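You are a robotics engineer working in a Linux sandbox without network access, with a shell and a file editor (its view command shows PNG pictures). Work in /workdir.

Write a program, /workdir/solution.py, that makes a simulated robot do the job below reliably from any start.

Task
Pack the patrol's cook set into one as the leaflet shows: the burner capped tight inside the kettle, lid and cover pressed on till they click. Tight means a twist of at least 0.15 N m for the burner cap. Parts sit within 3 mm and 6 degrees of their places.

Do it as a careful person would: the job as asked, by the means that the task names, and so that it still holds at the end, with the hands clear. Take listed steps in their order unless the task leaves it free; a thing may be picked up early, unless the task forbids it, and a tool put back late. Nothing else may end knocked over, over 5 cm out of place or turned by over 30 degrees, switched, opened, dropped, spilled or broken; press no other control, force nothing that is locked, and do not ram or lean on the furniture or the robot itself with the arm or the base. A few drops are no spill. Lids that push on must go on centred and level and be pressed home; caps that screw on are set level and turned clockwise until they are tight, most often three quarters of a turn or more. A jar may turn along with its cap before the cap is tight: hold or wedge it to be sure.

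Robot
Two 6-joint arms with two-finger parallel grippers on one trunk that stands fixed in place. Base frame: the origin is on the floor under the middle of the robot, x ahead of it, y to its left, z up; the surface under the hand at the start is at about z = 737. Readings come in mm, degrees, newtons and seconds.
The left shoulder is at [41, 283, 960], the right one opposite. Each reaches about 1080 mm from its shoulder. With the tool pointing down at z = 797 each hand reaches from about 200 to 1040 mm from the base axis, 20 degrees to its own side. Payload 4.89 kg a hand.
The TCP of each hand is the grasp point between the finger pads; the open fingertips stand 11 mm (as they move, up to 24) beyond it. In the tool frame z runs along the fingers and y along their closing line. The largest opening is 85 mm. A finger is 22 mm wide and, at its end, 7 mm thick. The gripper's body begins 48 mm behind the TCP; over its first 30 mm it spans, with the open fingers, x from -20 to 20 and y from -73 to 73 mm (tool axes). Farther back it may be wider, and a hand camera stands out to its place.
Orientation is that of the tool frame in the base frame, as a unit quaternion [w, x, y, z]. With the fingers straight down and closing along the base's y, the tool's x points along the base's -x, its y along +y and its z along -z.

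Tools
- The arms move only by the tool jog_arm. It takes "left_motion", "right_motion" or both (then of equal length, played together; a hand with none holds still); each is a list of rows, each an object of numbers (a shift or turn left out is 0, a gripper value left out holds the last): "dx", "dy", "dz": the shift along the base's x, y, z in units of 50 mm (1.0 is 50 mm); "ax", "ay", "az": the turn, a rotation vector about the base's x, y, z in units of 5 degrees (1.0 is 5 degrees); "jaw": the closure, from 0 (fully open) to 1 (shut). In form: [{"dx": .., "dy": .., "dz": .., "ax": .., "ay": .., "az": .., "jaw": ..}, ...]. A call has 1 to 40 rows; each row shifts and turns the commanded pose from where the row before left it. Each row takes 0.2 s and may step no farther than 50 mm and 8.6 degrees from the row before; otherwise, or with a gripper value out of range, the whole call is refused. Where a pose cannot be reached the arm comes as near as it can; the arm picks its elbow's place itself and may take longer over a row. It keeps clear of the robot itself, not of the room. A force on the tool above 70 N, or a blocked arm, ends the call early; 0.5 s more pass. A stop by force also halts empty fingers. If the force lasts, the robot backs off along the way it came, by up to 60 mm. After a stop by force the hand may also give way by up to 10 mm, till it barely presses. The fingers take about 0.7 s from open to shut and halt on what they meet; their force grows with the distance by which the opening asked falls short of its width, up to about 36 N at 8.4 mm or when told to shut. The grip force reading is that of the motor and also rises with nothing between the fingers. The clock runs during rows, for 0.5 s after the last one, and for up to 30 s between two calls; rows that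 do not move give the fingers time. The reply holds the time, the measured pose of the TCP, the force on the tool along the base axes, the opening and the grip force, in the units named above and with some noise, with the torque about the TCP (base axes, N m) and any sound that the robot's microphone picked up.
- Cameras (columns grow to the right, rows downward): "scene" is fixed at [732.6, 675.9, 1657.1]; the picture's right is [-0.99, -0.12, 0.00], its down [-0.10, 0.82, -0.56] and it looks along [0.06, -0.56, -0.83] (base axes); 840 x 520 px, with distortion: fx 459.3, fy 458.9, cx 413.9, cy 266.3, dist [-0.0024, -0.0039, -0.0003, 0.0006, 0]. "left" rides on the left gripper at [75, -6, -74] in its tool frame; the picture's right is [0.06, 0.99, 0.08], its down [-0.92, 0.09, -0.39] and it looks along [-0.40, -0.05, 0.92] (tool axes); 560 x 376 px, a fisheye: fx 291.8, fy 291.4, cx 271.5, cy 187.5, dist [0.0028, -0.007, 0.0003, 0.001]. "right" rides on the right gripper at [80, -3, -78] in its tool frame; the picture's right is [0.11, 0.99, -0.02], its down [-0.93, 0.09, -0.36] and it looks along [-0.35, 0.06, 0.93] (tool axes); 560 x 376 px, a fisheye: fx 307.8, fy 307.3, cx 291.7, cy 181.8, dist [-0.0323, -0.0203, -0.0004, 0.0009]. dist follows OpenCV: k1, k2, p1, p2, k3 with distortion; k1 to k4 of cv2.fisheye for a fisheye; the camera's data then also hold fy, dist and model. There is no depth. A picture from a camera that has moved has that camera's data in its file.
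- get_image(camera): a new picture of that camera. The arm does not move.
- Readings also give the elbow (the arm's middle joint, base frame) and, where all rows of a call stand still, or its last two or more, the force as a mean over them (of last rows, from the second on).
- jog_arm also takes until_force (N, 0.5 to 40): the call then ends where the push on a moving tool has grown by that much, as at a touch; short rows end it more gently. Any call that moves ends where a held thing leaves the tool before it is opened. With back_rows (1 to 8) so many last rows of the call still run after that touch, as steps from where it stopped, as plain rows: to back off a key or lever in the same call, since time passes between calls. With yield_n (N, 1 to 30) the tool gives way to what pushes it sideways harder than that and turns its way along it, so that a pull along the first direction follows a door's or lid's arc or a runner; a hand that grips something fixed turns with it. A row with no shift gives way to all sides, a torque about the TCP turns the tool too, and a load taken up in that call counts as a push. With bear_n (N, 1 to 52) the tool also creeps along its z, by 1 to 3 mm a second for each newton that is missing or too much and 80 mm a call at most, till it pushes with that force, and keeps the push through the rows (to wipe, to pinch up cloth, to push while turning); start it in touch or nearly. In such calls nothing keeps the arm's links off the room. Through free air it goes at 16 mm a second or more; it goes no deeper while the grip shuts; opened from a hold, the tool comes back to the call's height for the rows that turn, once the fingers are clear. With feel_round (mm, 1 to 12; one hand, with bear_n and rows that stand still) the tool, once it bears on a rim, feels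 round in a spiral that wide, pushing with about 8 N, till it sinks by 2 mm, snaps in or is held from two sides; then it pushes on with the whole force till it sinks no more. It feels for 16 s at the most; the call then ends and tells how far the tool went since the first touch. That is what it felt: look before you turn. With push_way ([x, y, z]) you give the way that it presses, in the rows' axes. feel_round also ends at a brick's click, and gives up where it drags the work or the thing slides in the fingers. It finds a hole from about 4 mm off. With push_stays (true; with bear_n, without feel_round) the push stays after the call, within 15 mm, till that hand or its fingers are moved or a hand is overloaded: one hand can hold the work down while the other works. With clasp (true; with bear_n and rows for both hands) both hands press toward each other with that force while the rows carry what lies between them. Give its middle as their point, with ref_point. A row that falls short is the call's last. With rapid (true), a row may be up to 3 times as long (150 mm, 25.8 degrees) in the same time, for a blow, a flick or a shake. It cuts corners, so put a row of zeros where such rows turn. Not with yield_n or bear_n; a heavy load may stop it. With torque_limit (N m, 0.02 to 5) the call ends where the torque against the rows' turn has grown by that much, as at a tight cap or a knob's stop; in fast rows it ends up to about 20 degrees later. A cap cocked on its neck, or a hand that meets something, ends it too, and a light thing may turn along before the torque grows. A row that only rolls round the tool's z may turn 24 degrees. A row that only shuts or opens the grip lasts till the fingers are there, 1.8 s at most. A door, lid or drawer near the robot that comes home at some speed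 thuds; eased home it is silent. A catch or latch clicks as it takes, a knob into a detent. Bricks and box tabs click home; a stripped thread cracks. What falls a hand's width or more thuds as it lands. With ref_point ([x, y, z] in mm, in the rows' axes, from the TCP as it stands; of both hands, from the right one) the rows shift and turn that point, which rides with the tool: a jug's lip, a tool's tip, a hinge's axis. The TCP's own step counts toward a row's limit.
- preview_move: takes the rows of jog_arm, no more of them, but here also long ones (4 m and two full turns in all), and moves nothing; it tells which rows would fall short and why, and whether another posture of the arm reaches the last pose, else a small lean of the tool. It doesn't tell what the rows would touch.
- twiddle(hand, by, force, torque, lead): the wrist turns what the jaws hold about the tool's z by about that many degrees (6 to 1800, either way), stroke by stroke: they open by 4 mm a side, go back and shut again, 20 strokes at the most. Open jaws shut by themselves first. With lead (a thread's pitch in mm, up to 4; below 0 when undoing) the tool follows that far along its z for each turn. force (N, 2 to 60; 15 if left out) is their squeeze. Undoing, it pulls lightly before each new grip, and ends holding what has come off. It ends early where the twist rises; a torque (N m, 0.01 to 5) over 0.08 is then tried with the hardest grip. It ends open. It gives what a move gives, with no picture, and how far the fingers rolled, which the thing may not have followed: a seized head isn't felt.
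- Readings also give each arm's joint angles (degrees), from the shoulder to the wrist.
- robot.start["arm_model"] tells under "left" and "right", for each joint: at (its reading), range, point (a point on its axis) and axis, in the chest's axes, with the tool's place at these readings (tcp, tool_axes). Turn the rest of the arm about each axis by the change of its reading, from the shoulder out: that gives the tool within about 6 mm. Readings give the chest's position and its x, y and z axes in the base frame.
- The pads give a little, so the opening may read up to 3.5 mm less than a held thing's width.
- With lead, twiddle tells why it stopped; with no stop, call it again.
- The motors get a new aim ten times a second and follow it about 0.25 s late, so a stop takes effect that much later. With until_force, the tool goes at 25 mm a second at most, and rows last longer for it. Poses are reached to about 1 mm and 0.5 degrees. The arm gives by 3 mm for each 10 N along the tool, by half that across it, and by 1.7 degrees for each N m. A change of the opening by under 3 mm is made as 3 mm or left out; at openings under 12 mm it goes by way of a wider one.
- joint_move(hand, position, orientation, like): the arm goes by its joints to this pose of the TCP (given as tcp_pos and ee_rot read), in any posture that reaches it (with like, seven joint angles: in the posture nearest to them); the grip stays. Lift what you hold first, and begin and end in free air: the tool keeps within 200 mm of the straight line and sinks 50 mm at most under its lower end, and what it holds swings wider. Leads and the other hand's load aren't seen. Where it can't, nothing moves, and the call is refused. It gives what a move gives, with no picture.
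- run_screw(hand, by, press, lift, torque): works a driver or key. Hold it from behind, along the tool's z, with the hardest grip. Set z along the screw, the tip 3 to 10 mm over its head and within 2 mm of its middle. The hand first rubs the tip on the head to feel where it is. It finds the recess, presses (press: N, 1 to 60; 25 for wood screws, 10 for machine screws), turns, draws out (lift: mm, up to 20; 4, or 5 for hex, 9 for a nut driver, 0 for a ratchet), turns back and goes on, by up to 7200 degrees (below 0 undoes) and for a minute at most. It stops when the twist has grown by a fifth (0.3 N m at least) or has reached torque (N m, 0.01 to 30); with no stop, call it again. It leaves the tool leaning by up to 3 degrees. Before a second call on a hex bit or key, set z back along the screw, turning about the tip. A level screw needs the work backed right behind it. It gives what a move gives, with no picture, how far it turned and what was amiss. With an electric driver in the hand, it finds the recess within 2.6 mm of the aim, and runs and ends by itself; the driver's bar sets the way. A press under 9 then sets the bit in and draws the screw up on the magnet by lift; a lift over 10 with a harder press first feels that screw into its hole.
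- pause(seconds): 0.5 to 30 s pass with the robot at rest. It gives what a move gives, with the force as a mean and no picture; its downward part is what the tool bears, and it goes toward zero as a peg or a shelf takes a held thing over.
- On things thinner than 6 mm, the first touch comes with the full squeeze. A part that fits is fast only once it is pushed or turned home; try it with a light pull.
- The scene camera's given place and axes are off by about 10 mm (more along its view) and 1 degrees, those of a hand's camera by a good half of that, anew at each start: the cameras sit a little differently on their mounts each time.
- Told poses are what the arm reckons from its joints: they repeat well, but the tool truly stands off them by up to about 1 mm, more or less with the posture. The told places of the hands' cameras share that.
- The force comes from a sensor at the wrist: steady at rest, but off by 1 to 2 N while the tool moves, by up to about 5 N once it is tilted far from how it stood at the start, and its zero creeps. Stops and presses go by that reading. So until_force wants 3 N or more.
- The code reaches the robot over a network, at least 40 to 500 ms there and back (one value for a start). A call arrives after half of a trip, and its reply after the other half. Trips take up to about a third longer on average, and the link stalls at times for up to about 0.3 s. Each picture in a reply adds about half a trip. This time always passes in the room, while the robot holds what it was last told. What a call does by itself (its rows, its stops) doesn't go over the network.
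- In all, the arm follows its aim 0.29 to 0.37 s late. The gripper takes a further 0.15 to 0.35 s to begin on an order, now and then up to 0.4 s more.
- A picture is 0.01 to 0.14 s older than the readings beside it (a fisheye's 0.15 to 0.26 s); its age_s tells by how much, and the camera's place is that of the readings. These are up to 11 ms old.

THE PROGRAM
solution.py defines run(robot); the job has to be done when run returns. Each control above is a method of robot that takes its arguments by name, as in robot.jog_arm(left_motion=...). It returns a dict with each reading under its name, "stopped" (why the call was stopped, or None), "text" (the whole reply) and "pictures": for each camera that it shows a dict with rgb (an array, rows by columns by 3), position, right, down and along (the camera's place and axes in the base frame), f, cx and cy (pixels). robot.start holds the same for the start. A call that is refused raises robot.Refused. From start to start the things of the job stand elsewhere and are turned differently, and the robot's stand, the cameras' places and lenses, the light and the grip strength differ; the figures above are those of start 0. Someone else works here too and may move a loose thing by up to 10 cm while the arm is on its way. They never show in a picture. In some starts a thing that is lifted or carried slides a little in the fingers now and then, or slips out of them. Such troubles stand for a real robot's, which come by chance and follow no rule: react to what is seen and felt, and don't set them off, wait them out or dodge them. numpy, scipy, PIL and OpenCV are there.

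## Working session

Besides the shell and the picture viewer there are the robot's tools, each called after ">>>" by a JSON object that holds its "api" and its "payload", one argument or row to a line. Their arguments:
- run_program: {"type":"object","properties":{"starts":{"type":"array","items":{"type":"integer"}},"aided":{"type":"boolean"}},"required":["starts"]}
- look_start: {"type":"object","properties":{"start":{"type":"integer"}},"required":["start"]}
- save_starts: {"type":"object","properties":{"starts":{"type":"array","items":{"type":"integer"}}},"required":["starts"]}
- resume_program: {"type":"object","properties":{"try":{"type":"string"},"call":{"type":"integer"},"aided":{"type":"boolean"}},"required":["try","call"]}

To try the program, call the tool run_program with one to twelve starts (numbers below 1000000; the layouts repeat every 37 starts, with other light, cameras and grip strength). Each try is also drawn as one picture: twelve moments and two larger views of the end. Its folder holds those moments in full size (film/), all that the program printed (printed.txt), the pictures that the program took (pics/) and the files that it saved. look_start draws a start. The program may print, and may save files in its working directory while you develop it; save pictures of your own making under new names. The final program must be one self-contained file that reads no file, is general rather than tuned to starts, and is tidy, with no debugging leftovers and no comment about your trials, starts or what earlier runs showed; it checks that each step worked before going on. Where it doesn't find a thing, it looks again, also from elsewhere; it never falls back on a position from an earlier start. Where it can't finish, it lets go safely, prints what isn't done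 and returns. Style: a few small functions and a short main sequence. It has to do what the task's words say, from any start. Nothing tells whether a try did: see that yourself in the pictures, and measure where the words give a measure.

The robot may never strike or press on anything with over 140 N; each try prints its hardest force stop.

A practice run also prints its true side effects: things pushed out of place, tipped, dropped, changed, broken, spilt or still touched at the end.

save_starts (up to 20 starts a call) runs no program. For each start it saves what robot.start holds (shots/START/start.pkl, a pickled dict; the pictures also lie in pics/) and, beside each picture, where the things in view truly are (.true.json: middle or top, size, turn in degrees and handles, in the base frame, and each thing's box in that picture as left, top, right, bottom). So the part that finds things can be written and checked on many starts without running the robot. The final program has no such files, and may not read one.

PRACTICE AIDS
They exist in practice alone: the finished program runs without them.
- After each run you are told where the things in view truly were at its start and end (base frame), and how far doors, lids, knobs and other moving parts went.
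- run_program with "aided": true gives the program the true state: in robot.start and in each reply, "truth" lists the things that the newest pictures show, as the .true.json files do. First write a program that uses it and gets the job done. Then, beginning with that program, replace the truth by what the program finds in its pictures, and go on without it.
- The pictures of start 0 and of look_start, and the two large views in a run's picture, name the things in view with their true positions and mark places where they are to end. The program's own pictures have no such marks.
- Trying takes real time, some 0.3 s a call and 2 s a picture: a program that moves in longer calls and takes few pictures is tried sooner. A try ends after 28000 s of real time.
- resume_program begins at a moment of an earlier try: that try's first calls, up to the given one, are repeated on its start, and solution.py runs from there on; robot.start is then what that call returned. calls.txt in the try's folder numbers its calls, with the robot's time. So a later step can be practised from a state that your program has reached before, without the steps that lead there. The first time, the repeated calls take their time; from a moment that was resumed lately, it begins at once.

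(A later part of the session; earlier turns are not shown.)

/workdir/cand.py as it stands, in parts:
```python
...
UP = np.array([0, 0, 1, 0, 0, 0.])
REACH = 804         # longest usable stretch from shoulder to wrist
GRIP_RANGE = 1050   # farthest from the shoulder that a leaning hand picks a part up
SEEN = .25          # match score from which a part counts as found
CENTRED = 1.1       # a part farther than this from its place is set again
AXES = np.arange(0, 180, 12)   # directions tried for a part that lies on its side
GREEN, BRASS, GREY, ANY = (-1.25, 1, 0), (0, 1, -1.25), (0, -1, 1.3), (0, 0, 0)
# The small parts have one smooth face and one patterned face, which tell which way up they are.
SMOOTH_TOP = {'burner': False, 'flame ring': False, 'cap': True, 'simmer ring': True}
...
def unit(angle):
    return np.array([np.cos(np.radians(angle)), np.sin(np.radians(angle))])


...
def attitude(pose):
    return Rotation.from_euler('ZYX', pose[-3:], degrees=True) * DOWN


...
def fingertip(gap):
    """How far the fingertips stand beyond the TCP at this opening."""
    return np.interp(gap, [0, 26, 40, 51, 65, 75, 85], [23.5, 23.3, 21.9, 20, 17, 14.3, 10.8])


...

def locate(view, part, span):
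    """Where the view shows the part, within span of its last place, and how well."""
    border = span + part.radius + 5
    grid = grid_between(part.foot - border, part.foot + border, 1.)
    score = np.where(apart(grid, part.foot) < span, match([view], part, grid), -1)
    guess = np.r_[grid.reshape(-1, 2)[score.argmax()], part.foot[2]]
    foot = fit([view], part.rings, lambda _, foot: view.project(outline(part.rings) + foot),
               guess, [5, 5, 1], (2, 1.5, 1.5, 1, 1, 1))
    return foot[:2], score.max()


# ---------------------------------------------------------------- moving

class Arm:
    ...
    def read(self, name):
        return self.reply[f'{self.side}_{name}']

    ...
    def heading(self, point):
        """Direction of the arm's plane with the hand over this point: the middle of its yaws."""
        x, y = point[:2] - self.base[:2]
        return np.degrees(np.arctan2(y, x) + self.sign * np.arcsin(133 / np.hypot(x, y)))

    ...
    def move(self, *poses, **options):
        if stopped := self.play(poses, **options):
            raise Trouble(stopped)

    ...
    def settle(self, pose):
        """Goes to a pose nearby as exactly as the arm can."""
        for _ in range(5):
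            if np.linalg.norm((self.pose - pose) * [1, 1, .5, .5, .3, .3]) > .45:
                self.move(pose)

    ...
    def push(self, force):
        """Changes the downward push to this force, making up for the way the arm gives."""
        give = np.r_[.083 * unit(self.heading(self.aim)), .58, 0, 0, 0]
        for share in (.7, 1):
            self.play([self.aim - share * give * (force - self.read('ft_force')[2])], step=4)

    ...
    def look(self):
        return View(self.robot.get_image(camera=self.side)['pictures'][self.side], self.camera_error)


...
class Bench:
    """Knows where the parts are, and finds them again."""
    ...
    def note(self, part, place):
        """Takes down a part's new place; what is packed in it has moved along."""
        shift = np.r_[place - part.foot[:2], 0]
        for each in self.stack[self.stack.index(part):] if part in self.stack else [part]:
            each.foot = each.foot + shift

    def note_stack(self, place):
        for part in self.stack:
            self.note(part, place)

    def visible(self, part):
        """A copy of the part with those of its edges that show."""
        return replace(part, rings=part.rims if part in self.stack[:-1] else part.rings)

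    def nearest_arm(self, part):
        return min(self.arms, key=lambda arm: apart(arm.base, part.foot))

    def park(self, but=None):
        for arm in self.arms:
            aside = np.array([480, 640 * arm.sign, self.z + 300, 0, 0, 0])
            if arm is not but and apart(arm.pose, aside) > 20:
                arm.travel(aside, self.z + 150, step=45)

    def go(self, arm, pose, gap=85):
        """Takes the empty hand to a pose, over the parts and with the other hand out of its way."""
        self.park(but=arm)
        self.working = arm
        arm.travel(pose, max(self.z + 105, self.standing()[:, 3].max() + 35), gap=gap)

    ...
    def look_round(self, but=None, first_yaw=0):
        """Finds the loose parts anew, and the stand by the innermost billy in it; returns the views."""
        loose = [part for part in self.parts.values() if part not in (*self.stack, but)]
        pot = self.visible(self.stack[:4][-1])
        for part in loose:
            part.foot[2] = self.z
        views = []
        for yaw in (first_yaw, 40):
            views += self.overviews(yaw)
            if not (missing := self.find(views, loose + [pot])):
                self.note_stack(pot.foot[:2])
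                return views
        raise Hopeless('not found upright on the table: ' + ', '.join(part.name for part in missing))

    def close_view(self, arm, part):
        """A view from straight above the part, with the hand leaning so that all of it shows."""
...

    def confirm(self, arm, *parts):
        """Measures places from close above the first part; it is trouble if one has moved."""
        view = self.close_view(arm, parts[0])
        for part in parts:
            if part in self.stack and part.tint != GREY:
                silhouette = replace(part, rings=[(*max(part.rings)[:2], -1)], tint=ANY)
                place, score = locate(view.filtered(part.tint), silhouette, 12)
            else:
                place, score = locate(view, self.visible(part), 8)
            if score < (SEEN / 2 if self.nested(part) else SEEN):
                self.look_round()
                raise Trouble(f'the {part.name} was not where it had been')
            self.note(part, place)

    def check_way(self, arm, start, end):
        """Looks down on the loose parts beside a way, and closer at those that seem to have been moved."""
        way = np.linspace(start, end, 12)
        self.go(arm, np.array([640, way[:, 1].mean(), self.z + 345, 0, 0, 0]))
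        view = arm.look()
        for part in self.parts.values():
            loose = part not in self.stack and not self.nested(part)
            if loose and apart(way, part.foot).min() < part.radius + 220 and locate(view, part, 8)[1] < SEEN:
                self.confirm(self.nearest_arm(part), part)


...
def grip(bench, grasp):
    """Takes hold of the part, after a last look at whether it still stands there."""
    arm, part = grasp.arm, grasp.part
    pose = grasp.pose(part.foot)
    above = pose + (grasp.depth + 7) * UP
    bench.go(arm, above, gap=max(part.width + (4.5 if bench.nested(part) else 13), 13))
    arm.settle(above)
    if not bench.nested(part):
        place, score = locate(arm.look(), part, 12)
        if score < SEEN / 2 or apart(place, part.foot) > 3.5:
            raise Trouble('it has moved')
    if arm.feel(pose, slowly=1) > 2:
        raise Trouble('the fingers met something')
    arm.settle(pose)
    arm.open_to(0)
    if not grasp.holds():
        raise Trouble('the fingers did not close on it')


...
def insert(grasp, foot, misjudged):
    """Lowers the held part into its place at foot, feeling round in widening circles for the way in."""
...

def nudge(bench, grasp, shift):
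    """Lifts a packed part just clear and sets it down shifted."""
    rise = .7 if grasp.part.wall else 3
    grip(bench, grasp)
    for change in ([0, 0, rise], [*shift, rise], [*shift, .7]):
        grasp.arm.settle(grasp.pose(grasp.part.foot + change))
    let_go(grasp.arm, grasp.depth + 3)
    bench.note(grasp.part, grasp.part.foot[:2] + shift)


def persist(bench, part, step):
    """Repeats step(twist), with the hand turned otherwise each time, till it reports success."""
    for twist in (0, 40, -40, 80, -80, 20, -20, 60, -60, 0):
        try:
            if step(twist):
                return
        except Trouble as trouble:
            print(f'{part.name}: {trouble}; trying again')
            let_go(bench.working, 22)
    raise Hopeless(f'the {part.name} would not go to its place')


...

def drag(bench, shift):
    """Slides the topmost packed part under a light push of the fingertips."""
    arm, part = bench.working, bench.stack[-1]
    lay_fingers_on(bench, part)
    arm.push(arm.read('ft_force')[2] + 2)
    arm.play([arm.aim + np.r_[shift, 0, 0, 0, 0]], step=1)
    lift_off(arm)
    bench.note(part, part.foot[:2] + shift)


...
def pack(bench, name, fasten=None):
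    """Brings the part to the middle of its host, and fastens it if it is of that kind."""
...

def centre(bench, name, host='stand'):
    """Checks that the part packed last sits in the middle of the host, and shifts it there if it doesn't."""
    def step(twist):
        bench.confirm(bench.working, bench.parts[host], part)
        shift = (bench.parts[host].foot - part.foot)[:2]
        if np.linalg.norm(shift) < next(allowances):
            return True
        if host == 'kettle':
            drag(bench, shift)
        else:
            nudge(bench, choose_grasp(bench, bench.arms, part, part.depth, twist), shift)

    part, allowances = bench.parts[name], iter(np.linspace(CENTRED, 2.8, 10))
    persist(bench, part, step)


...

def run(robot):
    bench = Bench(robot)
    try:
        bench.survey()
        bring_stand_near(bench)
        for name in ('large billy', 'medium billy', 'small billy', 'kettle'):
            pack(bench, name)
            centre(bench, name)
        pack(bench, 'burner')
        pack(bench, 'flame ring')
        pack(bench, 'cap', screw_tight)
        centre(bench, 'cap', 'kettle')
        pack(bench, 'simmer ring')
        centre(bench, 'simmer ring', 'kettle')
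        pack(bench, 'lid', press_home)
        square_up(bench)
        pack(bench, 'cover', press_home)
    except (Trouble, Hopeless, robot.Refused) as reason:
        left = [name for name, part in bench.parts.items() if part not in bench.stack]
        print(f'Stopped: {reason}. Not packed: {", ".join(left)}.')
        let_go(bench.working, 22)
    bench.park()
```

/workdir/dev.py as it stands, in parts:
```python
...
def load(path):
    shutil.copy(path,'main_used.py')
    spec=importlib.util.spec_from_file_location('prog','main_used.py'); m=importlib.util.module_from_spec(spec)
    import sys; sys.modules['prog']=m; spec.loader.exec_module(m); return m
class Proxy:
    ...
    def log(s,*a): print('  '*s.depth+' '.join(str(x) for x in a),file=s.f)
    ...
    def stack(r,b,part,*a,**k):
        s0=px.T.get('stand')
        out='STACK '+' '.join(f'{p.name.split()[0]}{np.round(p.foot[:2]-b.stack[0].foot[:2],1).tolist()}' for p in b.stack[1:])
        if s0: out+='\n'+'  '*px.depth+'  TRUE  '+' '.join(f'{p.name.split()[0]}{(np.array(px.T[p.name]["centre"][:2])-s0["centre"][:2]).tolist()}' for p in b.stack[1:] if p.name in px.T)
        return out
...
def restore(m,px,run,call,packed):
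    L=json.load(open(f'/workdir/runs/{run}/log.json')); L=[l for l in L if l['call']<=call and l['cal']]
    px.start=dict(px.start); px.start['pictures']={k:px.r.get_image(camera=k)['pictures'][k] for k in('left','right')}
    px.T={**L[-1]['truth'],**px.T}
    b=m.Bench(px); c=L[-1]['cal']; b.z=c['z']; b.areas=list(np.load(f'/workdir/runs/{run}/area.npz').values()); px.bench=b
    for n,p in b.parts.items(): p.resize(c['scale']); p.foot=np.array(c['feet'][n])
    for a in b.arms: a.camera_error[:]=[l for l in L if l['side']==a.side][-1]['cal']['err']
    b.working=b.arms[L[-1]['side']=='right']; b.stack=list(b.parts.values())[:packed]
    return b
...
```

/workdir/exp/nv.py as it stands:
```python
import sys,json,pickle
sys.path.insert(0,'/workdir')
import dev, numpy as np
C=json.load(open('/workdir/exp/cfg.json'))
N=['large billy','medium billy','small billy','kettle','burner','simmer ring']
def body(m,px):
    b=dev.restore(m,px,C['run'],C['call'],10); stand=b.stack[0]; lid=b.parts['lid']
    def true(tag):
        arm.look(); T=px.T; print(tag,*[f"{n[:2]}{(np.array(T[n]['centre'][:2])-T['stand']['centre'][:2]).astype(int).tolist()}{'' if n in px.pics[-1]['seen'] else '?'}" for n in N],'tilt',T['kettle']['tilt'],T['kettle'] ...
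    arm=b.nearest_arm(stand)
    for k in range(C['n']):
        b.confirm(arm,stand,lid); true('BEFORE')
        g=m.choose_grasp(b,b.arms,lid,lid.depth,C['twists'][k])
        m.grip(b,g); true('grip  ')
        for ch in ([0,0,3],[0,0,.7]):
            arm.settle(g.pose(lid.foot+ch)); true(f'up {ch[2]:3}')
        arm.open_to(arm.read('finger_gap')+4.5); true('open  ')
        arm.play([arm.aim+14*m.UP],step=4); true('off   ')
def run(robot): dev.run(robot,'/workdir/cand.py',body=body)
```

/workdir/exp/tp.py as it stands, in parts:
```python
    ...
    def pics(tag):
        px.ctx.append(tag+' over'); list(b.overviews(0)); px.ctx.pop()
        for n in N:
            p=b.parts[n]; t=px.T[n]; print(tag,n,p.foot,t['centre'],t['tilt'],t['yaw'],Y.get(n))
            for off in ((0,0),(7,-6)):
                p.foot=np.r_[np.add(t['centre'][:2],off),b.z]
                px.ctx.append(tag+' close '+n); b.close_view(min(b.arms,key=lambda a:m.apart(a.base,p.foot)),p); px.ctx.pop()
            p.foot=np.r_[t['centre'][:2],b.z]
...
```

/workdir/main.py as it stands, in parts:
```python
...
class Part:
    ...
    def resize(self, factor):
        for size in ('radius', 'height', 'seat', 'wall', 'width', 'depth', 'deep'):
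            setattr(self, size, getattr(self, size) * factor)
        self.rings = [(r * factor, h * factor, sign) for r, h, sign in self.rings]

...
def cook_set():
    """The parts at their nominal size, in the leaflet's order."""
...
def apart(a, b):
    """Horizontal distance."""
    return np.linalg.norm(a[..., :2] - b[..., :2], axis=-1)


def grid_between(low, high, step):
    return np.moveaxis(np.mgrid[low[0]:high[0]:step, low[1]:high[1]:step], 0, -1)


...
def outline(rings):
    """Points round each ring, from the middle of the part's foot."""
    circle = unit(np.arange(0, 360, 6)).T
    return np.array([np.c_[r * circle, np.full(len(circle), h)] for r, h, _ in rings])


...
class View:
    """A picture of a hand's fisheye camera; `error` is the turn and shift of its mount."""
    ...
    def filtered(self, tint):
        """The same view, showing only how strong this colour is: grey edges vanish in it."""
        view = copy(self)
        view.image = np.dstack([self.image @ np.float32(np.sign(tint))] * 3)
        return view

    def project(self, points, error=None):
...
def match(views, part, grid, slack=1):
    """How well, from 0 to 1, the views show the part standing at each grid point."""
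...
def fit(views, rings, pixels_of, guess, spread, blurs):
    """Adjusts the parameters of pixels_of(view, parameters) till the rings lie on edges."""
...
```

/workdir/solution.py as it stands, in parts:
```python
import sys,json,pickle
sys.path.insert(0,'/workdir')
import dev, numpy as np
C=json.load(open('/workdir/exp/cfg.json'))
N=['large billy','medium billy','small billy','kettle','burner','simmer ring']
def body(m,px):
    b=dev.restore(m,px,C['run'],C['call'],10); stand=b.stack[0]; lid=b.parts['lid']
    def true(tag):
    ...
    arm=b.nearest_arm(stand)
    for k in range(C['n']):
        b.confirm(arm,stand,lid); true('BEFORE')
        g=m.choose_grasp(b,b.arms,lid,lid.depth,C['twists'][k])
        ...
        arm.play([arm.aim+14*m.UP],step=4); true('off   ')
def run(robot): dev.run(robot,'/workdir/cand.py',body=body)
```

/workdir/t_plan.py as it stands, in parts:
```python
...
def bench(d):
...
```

>>> {"api": "resume_program", "payload": {
  "try": "062_start217",
  "call": 495,
  "aided": true
}}

```text
start 217: the program ran to its end; ended at 967 s after 5 calls; force stops 0; side effects: none; picture: runs/064_start217/film.png
truly, at the start (base frame, mm): cooker stand middle [822.0, 63.0, 758.0], turned -177.0 degrees; large billy middle [806.0, -417.0, 760.0], turned -95.0 degrees; medium billy middle [786.0, -191.0, 761.0], turned -172.0 degrees; small billy middle [591.0, -170.0, 763.0], turned -67.0 degrees; camp kettle middle [588.0, 177.0, 763.0], turned 72.0 degrees; spirit burner middle [555.0, -2.0, 746.0], turned 78.0 degrees; flame ring middle [633.0, -2.0, 742.0], turned -19.0 degrees; simmer ring middle [617.0, 482.0, 740.0], turned 51.0 degrees; burner cap middle [608.0, 304.0, 743.0], turned 21.0 degrees; camp kettle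 lid middle [743.0, 444.0, 744.0], turned -104.0 degrees; cooker cover middle [776.0, 273.0, 771.0], turned -84.0 degrees
truly, at the end (base frame, mm): cooker stand middle [772.0, 3.0, 758.0], turned 177.0 degrees; large billy middle [771.0, 2.0, 763.0], turned -64.0 degrees; medium billy middle [771.0, 1.0, 769.0], turned -160.0 degrees; small billy middle [772.0, 1.0, 775.0], turned -63.0 degrees; camp kettle middle [771.0, 2.0, 779.0], turned 60.0 degrees; camp kettle lid middle [771.0, 2.0, 815.0], turned -140.0 degrees; cooker cover middle [776.0, 273.0, 771.0], turned -84.0 degrees; cook set leaflet middle [1037.0, 73.0, 874.0], turned -82.0 degrees
Traceback (most recent call last):
  File "/workdir/dev.py", line 83, in run
    try: (body or (lambda m,px: m.run(px)))(m,px)
         ~~~~~~~~~~~~~~~~~~~~~~~~~~~~~~~~~~^^^^^^
  File "solution.py", line 12, in body
    b.confirm(arm,stand,lid); true('BEFORE')
                              ~~~~^^^^^^^^^^
  File "solution.py", line 9, in true
    arm.look(); T=px.T; print(tag,*[f"{n[:2]}{(np.array(T[n]['centre'][:2])-T['stand']['centre'][:2]).astype(int).tolist()}" for n in N],'tilt',T['kettle']['tilt'],T['kettle']['foot_top_z'],arm.pose[:3],arm.read('ft_force'),arm.read('finger_gap'))
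                                                        ~^^^
KeyError: 'burner'

END calls 3 pictures 2 time 966 cpu 0
```

```bash
cd /workdir; python3 - <<'E'
s=open('dev.py').read()
if "px.T={**L[-1]['truth']" not in s:
    s=s.replace("    b=m.Bench(px); c=L[-1]['cal']","    px.T={**L[-1]['truth'],**px.T}\n    b=m.Bench(px); c=L[-1]['cal']")
open('dev.py','w').write(s)
s=open('exp/nv.py').read()
s=s.replace(""".astype(int).tolist()}" for n in N]""",""".astype(int).tolist()}{'' if n in px.pics[-1]['seen'] else '?'}" for n in N]""")
open('exp/nv.py','w').write(s)
E
cat exp/cfg.json; ls exp/views_217.pkl; cp exp/nv.py solution.py
```

```text
{"run":"062_start217","call":495,"n":4,"twists":[0,0,90,-160]}
exp/views_217.pkl
```

>>> {"api": "resume_program", "payload": {
  "try": "062_start217",
  "call": 495,
  "aided": true
}}

```text
start 217: the program ran to its end; ended at 1072 s after 85 calls; force stops 0; side effects: the hand isn't clear of cook kettle lid; picture: runs/065_start217/film.png
truly, at the start (base frame, mm): cooker stand middle [822.0, 63.0, 758.0], turned -177.0 degrees; large billy middle [806.0, -417.0, 760.0], turned -95.0 degrees; medium billy middle [786.0, -191.0, 761.0], turned -172.0 degrees; small billy middle [591.0, -170.0, 763.0], turned -67.0 degrees; camp kettle middle [588.0, 177.0, 763.0], turned 72.0 degrees; spirit burner middle [555.0, -2.0, 746.0], turned 78.0 degrees; flame ring middle [633.0, -2.0, 742.0], turned -19.0 degrees; simmer ring middle [617.0, 482.0, 740.0], turned 51.0 degrees; burner cap middle [608.0, 304.0, 743.0], turned 21.0 degrees; camp kettle lid middle [743.0, 444.0, 744.0], turned -104.0 degrees; cooker cover middle [776.0, 273.0, 771.0], turned -84.0 degrees
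truly, at the end (base frame, mm): cooker stand middle [772.0, 3.0, 758.0], turned 177.0 degrees; large billy middle [771.0, 2.0, 763.0], turned -64.0 degrees; medium billy middle [772.0, 1.0, 769.0], turned -160.0 degrees; small billy middle [773.0, 4.0, 775.0], turned -63.0 degrees; camp kettle middle [775.0, 4.0, 779.0], turned 62.0 degrees; camp kettle lid middle [775.0, 4.0, 815.0], turned -138.0 degrees; cooker cover middle [776.0, 273.0, 771.0], turned -84.0 degrees; cook set leaflet middle [1037.0, 73.0, 874.0], turned -82.0 degrees
.0, -0.2] 26.1
BEFORE la[-1, -1] me[-1, -2] sm[0, 0] ke[0, 1] bu[-1, -2]? si[-2, -1]? tilt 0 [749.0, 810.0] [813.6  40.4 911.3] [0.3, -0.4, -1.0] 85.3
grip   la[-1, -1] me[-1, -2] sm[0, 0] ke[1, 1] bu[-1, -2]? si[-2, -1]? tilt 0 [748.0, 810.0] [772.4   4.  840.5] [0.6, -1.4, 0.3] 21.5
up   3 la[-1, -1] me[-1, -2] sm[0, 0] ke[0, 2] bu[-1, -2]? si[-2, -1]? tilt 1 [750.0, 813.0] [772.1   4.2 842.8] [-0.3, -0.9, -3.2] 21.5
up 0.7 la[-1, -1] me[-1, -2] sm[0, 0] ke[0, 2] bu[-1, -2]? si[-2, -1]? tilt 0 [748.0, 810.0] [772.4   4.4 840.9] [-0.3, -0.7, -1.1] 21.5
open   la[-1, -1] me[-1, -2] sm[0, 1] ke[0, 4] bu[-1, -2]? si[-2, -1]? tilt 0 [749.0, 810.0] [771.5   4.4 841.2] [0.1, -0.9, -0.8] 26.1
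off    la[-1, -1] me[-1, -2] sm[0, 1] ke[0, 4] bu[-1, -2]? si[-2, -1]? tilt 0 [749.0, 810.0] [771.5   4.4 855.3] [0.1, -0.8, -1.2] 26.1
BEFORE la[-1, -1] me[-1, -2] sm[0, 1] ke[0, 4] bu[-1, -2]? si[-2, -1]? tilt 0 [749.0, 810.0] [813.8  40.2 911.6] [0.4, -0.9, -0.9] 85.3
grip   la[-1, -1] me[-1, -2] sm[0, 1] ke[0, 4] bu[-1, -2]? si[-2, -1]? tilt 0 [748.0, 810.0] [771.8   7.1 840. ] [0.3, -1.3, -0.3] 21.5
up   3 la[-1, -1] me[-1, -2] sm[0, 2] ke[1, 5] bu[-1, -2]? si[-2, -1]? tilt 1 [751.0, 814.0] [772.    7.4 843.5] [0.1, -1.2, -2.9] 21.5
up 0.7 la[-1, -1] me[-1, -2] sm[0, 2] ke[1, 5] bu[-1, -2]? si[-2, -1]? tilt 1 [749.0, 812.0] [772.    7.4 841.5] [0.7, -0.6, -3.3] 21.5
open   la[-1, -1] me[-1, -2] sm[1, 2] ke[2, 3] bu[-1, -2]? si[-2, -1]? tilt 0 [749.0, 810.0] [772.2   7.6 842.2] [0.1, -0.8, -0.6] 26.1
off    la[-1, -1] me[-1, -2] sm[1, 2] ke[2, 3] bu[-1, -2]? si[-2, -1]? tilt 0 [749.0, 810.0] [772.    7.4 855.5] [0.4, -0.2, -0.8] 26.1
BEFORE la[-1, -1] me[-1, -2] sm[1, 2] ke[2, 3] bu[-1, -2]? si[-2, -1]? tilt 0 [749.0, 810.0] [813.2  40.  912. ] [-0.4, -0.7, -0.4] 85.3
grip   la[-1, -1] me[0, -2] sm[1, 2] ke[2, 3] bu[-1, -2]? si[-2, -1]? tilt 0 [748.0, 810.0] [774.2   6.1 839.8] [0.4, -0.3, 0.3] 21.5
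up   3 la[-1, -1] me[0, -2] sm[1, 2] ke[2, 3] bu[-1, -2]? si[-2, -1]? tilt 0 [752.0, 813.0] [774.2   6.  843.1] [0.2, -0.1, -2.9] 21.5
up 0.7 la[-1, -1] me[0, -2] sm[1, 2] ke[3, 4] bu[-1, -2]? si[-2, -1]? tilt 0 [749.0, 812.0] [774.1   6.2 841.2] [0.1, -0.2, -3.5] 21.5
open   la[-1, -1] me[0, -2] sm[1, 1] ke[3, 1] bu[-1, -2]? si[-2, -1]? tilt 0 [749.0, 810.0] [774.2   6.  841.8] [0.5, -0.1, -0.7] 26.1
off    la[-1, -1] me[0, -2] sm[1, 1] ke[3, 1] bu[-1, -2]? si[-2, -1]? tilt 0 [749.0, 810.0] [774.3   6.1 855.7] [0.5, -0.4, -0.8] 26.1
END calls 83 pictures 28 time 1072 cpu 1
```

```bash
cd /workdir && cp main.py solution.py; cat > t_rims.py <<'E'
import sys,pickle,numpy as np,cv2,main as m
from copy import copy
from dataclasses import replace
def locate(views,part,span):
    border=span+part.radius+5
    grid=m.grid_between(part.foot-border,part.foot+border,1.)
    score=np.where(m.apart(grid,part.foot)<span,m.match(views,part,grid),-1)
    guess=np.r_[grid.reshape(-1,2)[score.argmax()],part.foot[2]]
    foot=m.fit(views,part.rings,lambda v,foot:v.project(m.outline(part.rings)+foot),guess,[5,5,1],(2,1.5,1.5,1,1,1))
    return foot[:2],score.max()
ims=[]
for f in sys.argv[1:]:
  for d in pickle.load(open(f,'rb')):
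    P={p.name:p for p in m.cook_set()}
    for p in P.values(): p.resize(d['scale'])
    N=['large billy','medium billy','small billy','lid']; T=d['T']
    print(f,d['side'],'true',*[f"{n[:2]}{(np.array(T[n]['centre'][:2])-T['stand']['centre'][:2]).astype(int).tolist()}" for n in N],T['stand']['centre'][:2])
    for rows in (150,185,376):
        V=[m.View(p,d['err']) for p in d['pics']]
        for v in V: v.image=v.image[:rows]
        s=P['stand']; s.foot=d['at'].copy()
        o,sc=locate([v.filtered(s.tint) for v in V],replace(s,rings=[(*max(s.rings)[:2],-1)],tint=m.ANY),12); o2,sc2=locate(V,replace(s,rings=s.rims),8)
        out=[f'{o.round(1)} {sc:.2f} alt {(o2-o).round(1)} {sc2:.2f}']; at=o
        for n in N:
            p=P[n]; p.foot=np.r_[at,d['z']+p.seat]; at,sc=locate(V,replace(p,rings=p.rims),5); out.append(f'{n[:2]}{(at-o).round(1)} {sc:.2f}')
        print('  ',rows,*out)
    ims.append(np.hstack([p['rgb'][:,60:520,::-1] for p in d['pics']]))
cv2.imwrite('v/a.png',np.vstack(ims[-3:]))
E
python3 t_rims.py exp/views_217.pkl
```

```text
exp/views_217.pkl left true la[-1, -1] me[-1, -2] sm[0, -2] li[-1, -1] [772.0, 3.0]
   150 [771.2   2.4] 0.70 alt [-0.8 -0.4] 0.53 la[-0.4 -1.1] 0.75 me[-0.1 -1.4] 0.73 sm[ 0.3 -1.9] 0.73 li[-0.5 -1.1] 0.24
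   185 [771.2   2.4] 0.72 alt [-0.9 -0.1] 0.42 la[-0.4 -1.1] 0.73 me[-0.1 -1.4] 0.69 sm[ 0.3 -1.9] 0.76 li[-0.5 -1.1] 0.36
   376 [771.1   2.4] 0.49 alt [-0.5 -0.9] 0.23 la[-0.3 -1.1] 0.49 me[-0.  -1.4] 0.52 sm[ 0.2 -1.9] 0.76 li[-0.5 -1.1] 0.71
exp/views_217.pkl right true la[-1, -1] me[-1, -2] sm[0, -2] li[-1, -1] [772.0, 3.0]
   150 [771.3   2.9] 0.79 alt [-0.9 -0.4] 0.36 la[-0.4 -1.1] 0.75 me[-0.2 -1.4] 0.73 sm[ 0.4 -1.9] 0.74 li[-0.4 -1.2] 0.33
   185 [771.3   2.9] 0.81 alt [-0.9 -0.3] 0.25 la[-0.4 -1.1] 0.73 me[-0.2 -1.4] 0.68 sm[ 0.4 -1.9] 0.77 li[-0.4 -1.1] 0.36
   376 [771.3   2.9] 0.58 alt [-0.9 -0.4] 0.11 la[-0.4 -1.1] 0.57 me[-0.2 -1.4] 0.61 sm[ 0.4 -1.9] 0.79 li[-0.5 -1.1] 0.69
exp/views_217.pkl left true la[0, 2] me[2, 5] sm[3, 8] li[4, 11] [772.0, 3.0]
   150 [771.2   2.3] 0.72 alt [0.  0.5] 0.45 la[0.8 2. ] 0.70 me[2.3 5.1] 0.65 sm[3.9 8.4] 0.71 li[ 5.6 11.7] 0.20
   185 [771.1   2.4] 0.73 alt [-0.7 -1.2] 0.42 la[0.8 2. ] 0.72 me[2.3 5.1] 0.66 sm[3.9 8.3] 0.75 li[ 4.7 11.2] 0.37
   376 [771.1   2.4] 0.49 alt [-0.7 -1.6] 0.27 la[0.9 2. ] 0.52 me[2.4 5.1] 0.55 sm[3.9 8.4] 0.76 li[ 4.7 11.3] 0.71
```

View /workdir/v/a.png

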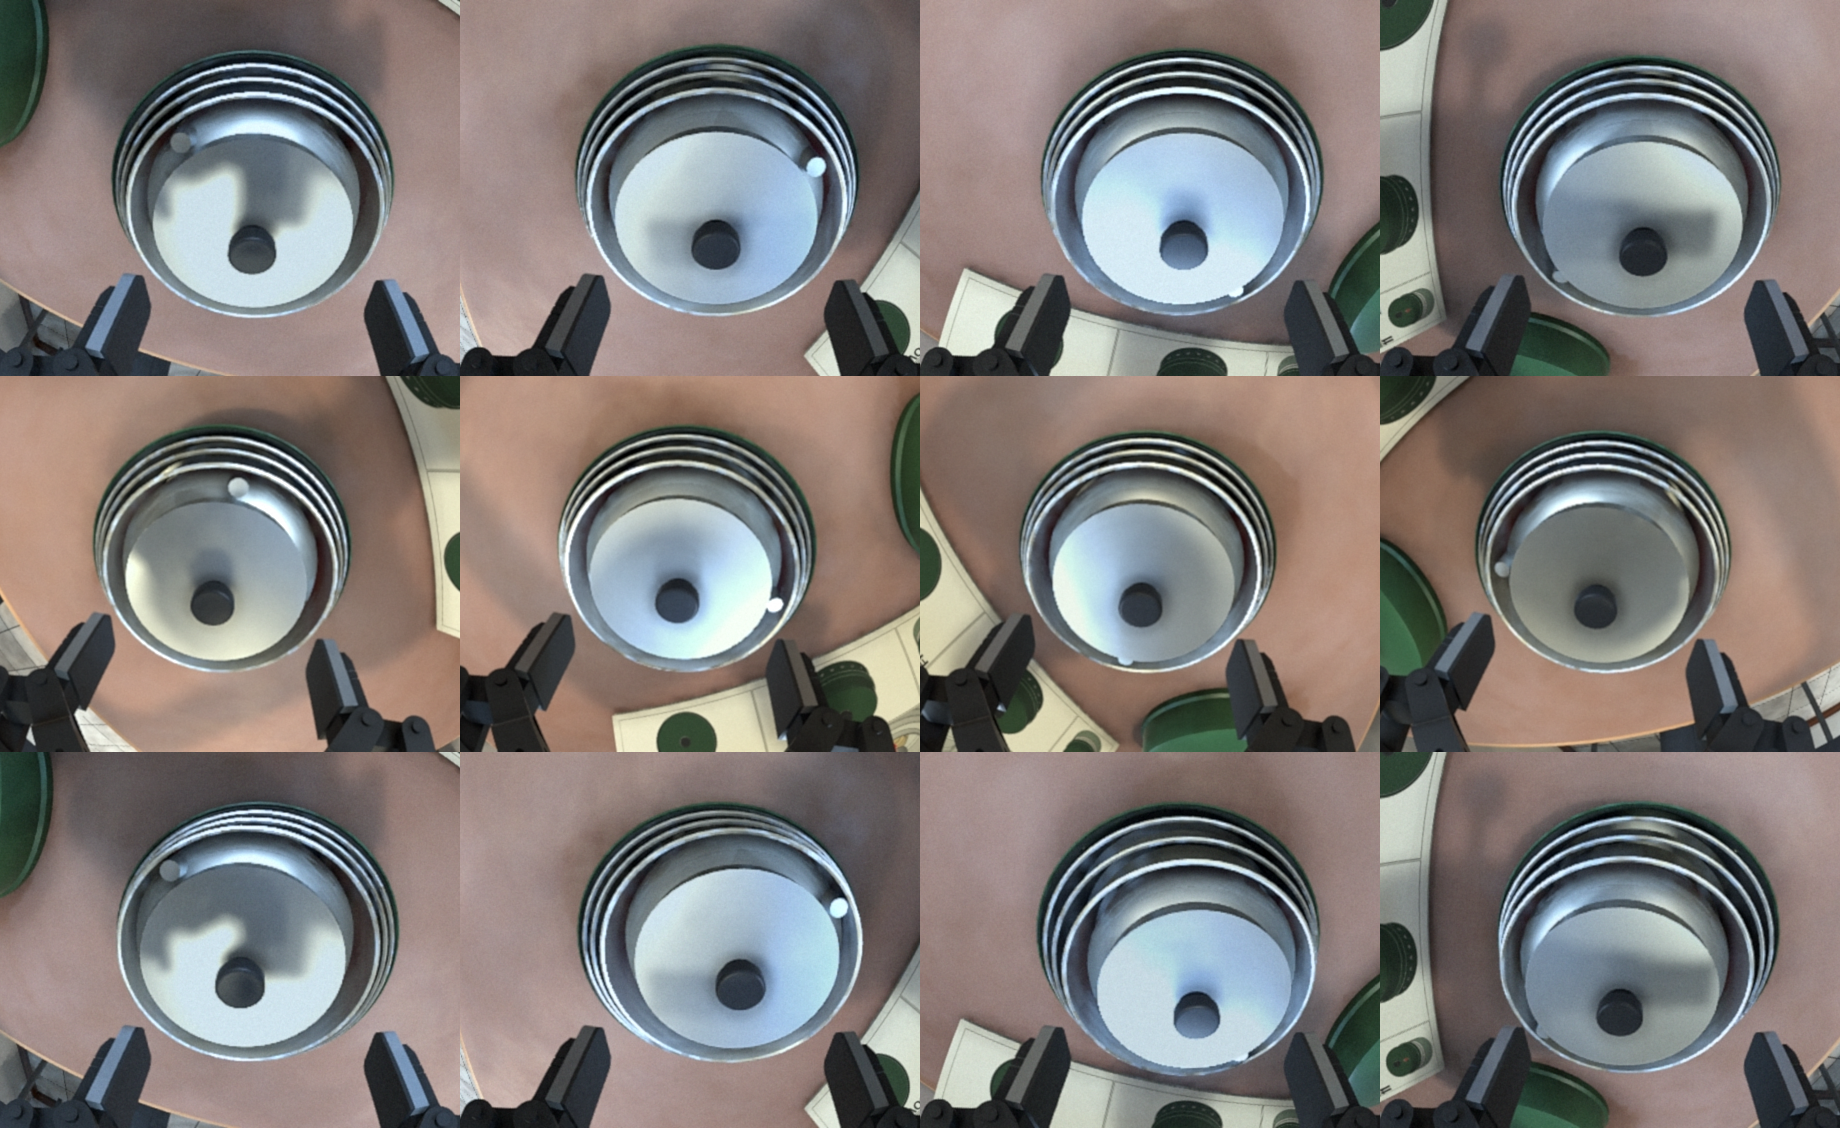

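```bash
cd /workdir && cp cand.py exp/cand_10a.py && python3 - <<'E'
s=open('cand.py').read()
def sub(a,b,n=1):
    global s
    assert s.count(a)==n,(a,s.count(a)); s=s.replace(a,b)
def cut(a,b,new):
    global s
    i=s.index(a); j=s.index(b,i); s=s[:i]+new+s[j:]
cut('def locate(view, part, span):','# ---------------------------------------------------------------- moving','''def locate(views, part, span):
    """Where the views show the part, within span of its last place, and how well."""
    border = span + part.radius + 5
    grid = grid_between(part.foot - border, part.foot + border, 1.)
    score = np.where(apart(grid, part.foot) < span, match(views, part, grid), -1)
    guess = np.r_[grid.reshape(-1, 2)[score.argmax()], part.foot[2]]
    foot = fit(views, part.rings, lambda view, foot: view.project(outline(part.rings) + foot),
               guess, [5, 5, 1], (2, 1.5, 1.5, 1, 1, 1))
    return foot[:2], score.max()


''')
cut('    def confirm(self, arm, *parts):','            if score < (SEEN / 2 if self.nested','''    def rim_views(self, arm):
        """Views from above each side of the stand, in which the rims of the nested pots stand apart."""
        middle = self.parts['stand'].foot
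        for yaw in arm.heading(middle) + np.arange(-135, 136, 90):
            self.go(arm, np.r_[middle[:2], self.z + 130, yaw, 0, 0])
            yield arm.look()

    def measure(self, views, parts):
        """Takes down where close views show the parts; it is trouble if one has moved."""
        for part in parts:
            if part in self.stack and part.tint != GREY:
                silhouette = replace(part, rings=[(*max(part.rings)[:2], -1)], tint=ANY)
                place, score = locate([view.filtered(part.tint) for view in views], silhouette, 12)
            else:
                place, score = locate(views, self.visible(part), 8)
''')
sub('''    def check_way(self''','''    def confirm(self, arm, *parts):
        """Measures the parts from straight above the first."""
        self.measure([self.close_view(arm, parts[0])], parts)

    def check_way(self''')
sub('locate(view, part, 8)[1]','locate([view], part, 8)[1]')
sub('locate(arm.look(), part, 12)','locate([arm.look()], part, 12)')
cut('def nudge(','def persist(','')
sub('''    def note_stack(self, place):
        for part in self.stack:
            self.note(part, place)

''','')
sub('''                self.note_stack(pot.foot[:2])
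''','''                for part in self.stack:
                    self.note(part, pot.foot[:2])
''')
cut('def centre(','def run(robot)','''def centre_in_kettle(bench):
    """Checks that the part packed last sits in the middle of the kettle, and slides it there if it doesn't."""
    def step(_):
        bench.confirm(bench.working, kettle, part)
        if apart(kettle.foot, part.foot) < next(allowances):
            return True
        drag(bench, part, (kettle.foot - part.foot)[:2])

    kettle, part, allowances = bench.parts['kettle'], bench.stack[-1], iter(ALLOWANCES)
    persist(bench, part, step)


def push_in(bench, arm, part, leave):
    """Pushes a billy by its rim, or the lid by its knob, with the side of the shut fingers toward the middle."""
    middle, radius = bench.parts['stand'].foot, part.radius if part.wall else part.width / 2
    x, y, _ = middle - part.foot
    twist = (np.degrees(np.arctan2(y, x)) - arm.heading(middle) + 180) % 360 - 180
    turn = [arm.heading(middle) + np.clip(twist, -160, 160), 15, 0]
    inward, flank = np.r_[unit(turn[0]), 0, 0, 0, 0], attitude(turn).apply([-10.4, 0, fingertip(0) - 4.5])
    end = np.r_[middle - flank, turn] + (part.seat + part.height) * UP - (radius + leave) * inward
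    ready = end - (apart(middle, part.foot) + 4) * inward
    bench.go(arm, ready + 10 * UP, gap=0)
    arm.settle(ready + 10 * UP)
    arm.move(ready, end, step=1.5, until_force=12)
    bench.note(part, middle[:2] - leave * inward[:2])


def centre_pots(bench):
    """Checks that the pots packed so far sit in the middle of the stand, and pushes those in that don't."""
    def step(_):
        arm, allowance = bench.nearest_arm(stand), next(allowances)
        bench.measure(list(bench.rim_views(arm)), [stand, *pots])
        if all(apart(pot.foot, stand.foot) < allowance for pot in pots):
            return True
        for pot in pots:
            if apart(pot.foot, stand.foot) >= allowance:
                push_in(bench, arm, pot, leave=allowance - ALLOWANCES[0])   # pots that slide as one share the error

    stand, *pots = (part for part in bench.stack if part.name in ('stand', *BILLIES, 'lid'))
    allowances = iter(ALLOWANCES)
    persist(bench, pots[-1], step)


''')
cut("        for name in ('large billy'","    except (Trouble, Hopeless",'''        for name in BILLIES:
            pack(bench, name)
            centre_pots(bench)
        for name in ('kettle', 'burner', 'flame ring'):
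            pack(bench, name)
        pack(bench, 'cap', screw_tight)
        centre_in_kettle(bench)
        pack(bench, 'simmer ring')
        centre_in_kettle(bench)
        pack(bench, 'lid', press_home)
        centre_pots(bench)
        pack(bench, 'cover', press_home)
''')
sub('''def drag(bench, shift):
    """Slides the topmost packed part under a light push of the fingertips."""
    arm, part = bench.working, bench.stack[-1]
''','''def drag(bench, part, shift):
    """Slides a packed part under a light push of the fingertips."""
    arm = bench.working
''')
cut('REACH = 804','GREEN, BRASS','''REACH = 804         # longest usable stretch from shoulder to wrist
GRIP_RANGE = 1050   # farthest from the shoulder that a leaning hand picks a part up
SEEN = .25          # match score from which a part counts as found
ALLOWANCES = np.linspace(1.1, 2.9, 10)   # how far off centre a part may stay, from the first try to the last
AXES = np.arange(0, 180, 12)             # directions tried for a part that lies on its side
BILLIES = 'large billy', 'medium billy', 'small billy'
''')
open('cand.py','w').write(s)
E
grep -n "CENTRED\|nudge\|note_stack" cand.py; awk 'length>120' cand.py; python3 -c "import cand"; wc -l cand.py
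cat > exp/cp.py <<'E'
import sys,json
sys.path.insert(0,'/workdir')
import dev, numpy as np
C=json.load(open('/workdir/exp/cfg.json'))
N=['large billy','medium billy','small billy','kettle','burner','flame ring','simmer ring']
def body(m,px):
    real=m.Bench.measure; push=m.push_in; lines=[]
    def measure(b,views,parts):
        real(b,views,parts)
        if len(views)>1:
            T=px.T; s=np.array(T['stand']['centre'][:2]); o=lambda n:(np.array(T[n]['centre'][:2])-s).astype(int)
            lines.append(' '.join([f'#{px.n}',str(parts[0].foot[:2].round(1)),*[f'{p.name[:2]}{(p.foot-parts[0].foot)[:2].round(1).tolist()}' for p in parts[1:]],'| true',*[f'{n[:2]}{o(n).tolist()}' for n in N if n in T and abs(o(n)).max()<20]]).replace(', ',','))
            px.log('CP',lines[-1])
    def push_in(b,arm,p,leave):
        push(b,arm,p,leave); px.log('CP   push',arm.side,p.name,f'leave {leave:.1f} yaw {arm.aim[3]:.0f}')
    m.Bench.measure=measure; m.push_in=push_in
    if C.get('run'):
        b=dev.restore(m,px,C['run'],C['call'],10)
        if C.get('offsets'):
            for n,o in C['offsets'].items(): b.note(b.parts[n],b.stack[0].foot[:2]+o)
        m.centre_pots(b); b.park(); print(*lines,sep='\n')
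    else: m.run(px); print(len(lines),'looks;',lines[-1])
def run(robot): dev.run(robot,'/workdir/cand.py',body=body)
E
tail -5 runs/063_start217/calls.txt
echo '{"run":"062_start217","call":495,"offsets":{"large billy":[0,0],"medium billy":[0,1],"small billy":[1,3],"kettle":[2,6]}}' > exp/cfg.json; cp exp/cp.py solution.py
```

```text
249:            slopes = np.array([((pixels_of(view, now + nudge) - pixels)[shown] * normals).sum(1) * 1e3
250:                               for nudge in np.diag(spread) * 1e-3])
1143 cand.py
690 1299.4 s jog_arm
691 1299.5 s get_image
692 1303.4 s jog_arm
693 1303.5 s get_image
694 1308.2 s jog_arm
```

>>> {"api": "resume_program", "payload": {
  "try": "063_start217",
  "call": 694,
  "aided": true
}}

```text
start 217: the program ran to its end; ended at 1384 s after 32 calls; force stops 0; side effects: none; picture: runs/066_start217/film.png
truly, at the start (base frame, mm): cooker stand middle [822.0, 63.0, 758.0], turned -177.0 degrees; large billy middle [806.0, -417.0, 760.0], turned -95.0 degrees; medium billy middle [786.0, -191.0, 761.0], turned -172.0 degrees; small billy middle [591.0, -170.0, 763.0], turned -67.0 degrees; camp kettle middle [588.0, 177.0, 763.0], turned 72.0 degrees; spirit burner middle [555.0, -2.0, 746.0], turned 78.0 degrees; flame ring middle [633.0, -2.0, 742.0], turned -19.0 degrees; simmer ring middle [617.0, 482.0, 740.0], turned 51.0 degrees; burner cap middle [608.0, 304.0, 743.0], turned 21.0 degrees; camp kettle lid middle [743.0, 444.0, 744.0], turned -104.0 degrees; cooker cover middle [776.0, 273.0, 771.0], turned -84.0 degrees
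truly, at the end (base frame, mm): cooker stand middle [771.0, 3.0, 758.0], turned 177.0 degrees; large billy middle [771.0, 2.0, 763.0], turned -64.0 degrees; medium billy middle [772.0, 3.0, 769.0], turned -161.0 degrees; small billy middle [772.0, 3.0, 775.0], turned -63.0 degrees; camp kettle middle [772.0, 4.0, 779.0], turned 59.0 degrees; camp kettle lid middle [772.0, 4.0, 815.0], turned -141.0 degrees; cooker cover middle [776.0, 273.0, 771.0], turned -84.0 degrees
#8 [771.1   2.5] la[0.9,2.1] me[2.4,5.2] sm[3.9,8.4] li[4.7,11.3] | true la[0,2] me[2,5] sm[3,8] ke[4,11] bu[-1,-2] fl[-1,-2] si[-2,-1]
#29 [771.2   2.5] la[-0.3,-0.8] me[0.2,0.1] sm[0.2,-0.1] li[0.4,1.0] | true la[0,-1] me[1,0] sm[1,0] ke[1,1] bu[0,-2] fl[0,-2] si[-1,-1]
END calls 30 pictures 8 time 1384 cpu 2
```

```bash
cd /workdir && grep -h "CP" runs/$(ls runs | tail -1)/trace.txt | sed 's/^ *//'; echo '{"run":"062_start120","call":677}' > exp/cfg.json
```

```text
CP #8 [771.1   2.5] la[0.9,2.1] me[2.4,5.2] sm[3.9,8.4] li[4.7,11.3] | true la[0,2] me[2,5] sm[3,8] ke[4,11] bu[-1,-2] fl[-1,-2] si[-2,-1]
CP   push left large billy leave 0.0 yaw -113
CP   push left medium billy leave 0.0 yaw -115
CP   push left small billy leave 0.0 yaw -116
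CP   push left lid leave 0.0 yaw -105
CP #29 [771.2   2.5] la[-0.3,-0.8] me[0.2,0.1] sm[0.2,-0.1] li[0.4,1.0] | true la[0,-1] me[1,0] sm[1,0] ke[1,1] bu[0,-2] fl[0,-2] si[-1,-1]
```

>>> {"api": "resume_program", "payload": {
  "try": "062_start120",
  "call": 677,
  "aided": true
}}

```text
start 120: the program ran to its end; ended at 1701 s after 73 calls; force stops 0; side effects: none; picture: runs/067_start120/film.png
truly, at the start (base frame, mm): cooker stand middle [915.0, -218.0, 765.0], turned -100.0 degrees; large billy middle [790.0, -14.0, 767.0], turned 174.0 degrees; medium billy middle [979.0, 17.0, 769.0], turned 173.0 degrees; small billy middle [797.0, -649.0, 770.0], turned -176.0 degrees; camp kettle middle [750.0, -435.0, 770.0], turned 171.0 degrees; spirit burner middle [939.0, 209.0, 754.0], turned -166.0 degrees; flame ring middle [757.0, -132.0, 750.0], turned 4.0 degrees; simmer ring middle [1046.0, -279.0, 748.0], turned 162.0 degrees; burner cap middle [843.0, 252.0, 751.0], turned -80.0 degrees; camp kettle lid middle [934.0, 332.0, 752.0], turned 25.0 degrees; cooker cover middle [942.0, -450.0, 778.0], turned 11.0 degrees
truly, at the end (base frame, mm): cooker stand middle [793.0, 2.0, 765.0], turned -83.0 degrees; large billy middle [792.0, 2.0, 770.0], turned -165.0 degrees; medium billy middle [792.0, 4.0, 776.0], turned 179.0 degrees; small billy middle [792.0, 3.0, 781.0], turned -128.0 degrees; camp kettle middle [794.0, 2.0, 785.0], turned -160.0 degrees; camp kettle lid middle [794.0, 2.0, 819.0], turned 2.0 degrees; cooker cover middle [942.0, -450.0, 778.0], turned 11.0 degrees
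#8 [792.4   2. ] la[-0.1,-0.2] me[-2.1,1.1] sm[-0.6,0.0] li[0.4,-1.0] | true la[0,0] me[-3,2] sm[-1,0] ke[0,-1] bu[1,-1] fl[1,-2] si[1,-2]
#27 [792.5   2. ] la[-0.0,-0.2] me[-2.1,1.7] sm[-0.6,0.6] li[0.4,-0.3] | true la[0,0] me[-3,2] sm[-1,1] ke[0,0] bu[1,-1] fl[1,-1] si[1,-1]
#54 [792.4   2. ] la[-0.1,-0.2] me[-1.9,1.3] sm[-0.5,0.3] li[0.5,-0.7] | true la[0,0] me[-3,2] sm[-1,1] ke[0,0] bu[1,-1] fl[1,-1] si[1,-1]
#70 [792.5   2.2] la[-0.2,-0.2] me[-0.7,1.3] sm[-0.0,0.7] li[0.9,-0.1] | true la[-1,0] me[-1,2] sm[-1,1] ke[1,0] bu[1,0] fl[2,-1] si[2,-1]
END calls 71 pictures 16 time 1701 cpu 3
```

```bash
cd /workdir && grep -h "CP" runs/$(ls runs | tail -1)/trace.txt | sed 's/^ *//'
```

```text
CP #8 [792.4   2. ] la[-0.1,-0.2] me[-2.1,1.1] sm[-0.6,0.0] li[0.4,-1.0] | true la[0,0] me[-3,2] sm[-1,0] ke[0,-1] bu[1,-1] fl[1,-2] si[1,-2]
CP   push left medium billy leave 0.0 yaw -27
CP   push left small billy leave 0.0 yaw 139
CP   push left lid leave 0.0 yaw 137
CP #27 [792.5   2. ] la[-0.0,-0.2] me[-2.1,1.7] sm[-0.6,0.6] li[0.4,-0.3] | true la[0,0] me[-3,2] sm[-1,1] ke[0,0] bu[1,-1] fl[1,-1] si[1,-1]
CP   push left medium billy leave 0.2 yaw -39
CP   push left small billy leave 0.2 yaw 139
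CP   push left lid leave 0.2 yaw 138
CP #54 [792.4   2. ] la[-0.1,-0.2] me[-1.9,1.3] sm[-0.5,0.3] li[0.5,-0.7] | true la[0,0] me[-3,2] sm[-1,1] ke[0,0] bu[1,-1] fl[1,-1] si[1,-1]
CP   push left medium billy leave 0.4 yaw -36
CP   push left lid leave 0.4 yaw 139
CP #70 [792.5   2.2] la[-0.2,-0.2] me[-0.7,1.3] sm[-0.0,0.7] li[0.9,-0.1] | true la[-1,0] me[-1,2] sm[-1,1] ke[1,0] bu[1,0] fl[2,-1] si[2,-1]
```

```bash
cd /workdir && echo '{}' > exp/cfg.json; cp exp/cp.py solution.py; cp cand.py exp/cand_10b.py
```

```text
(no output)
```

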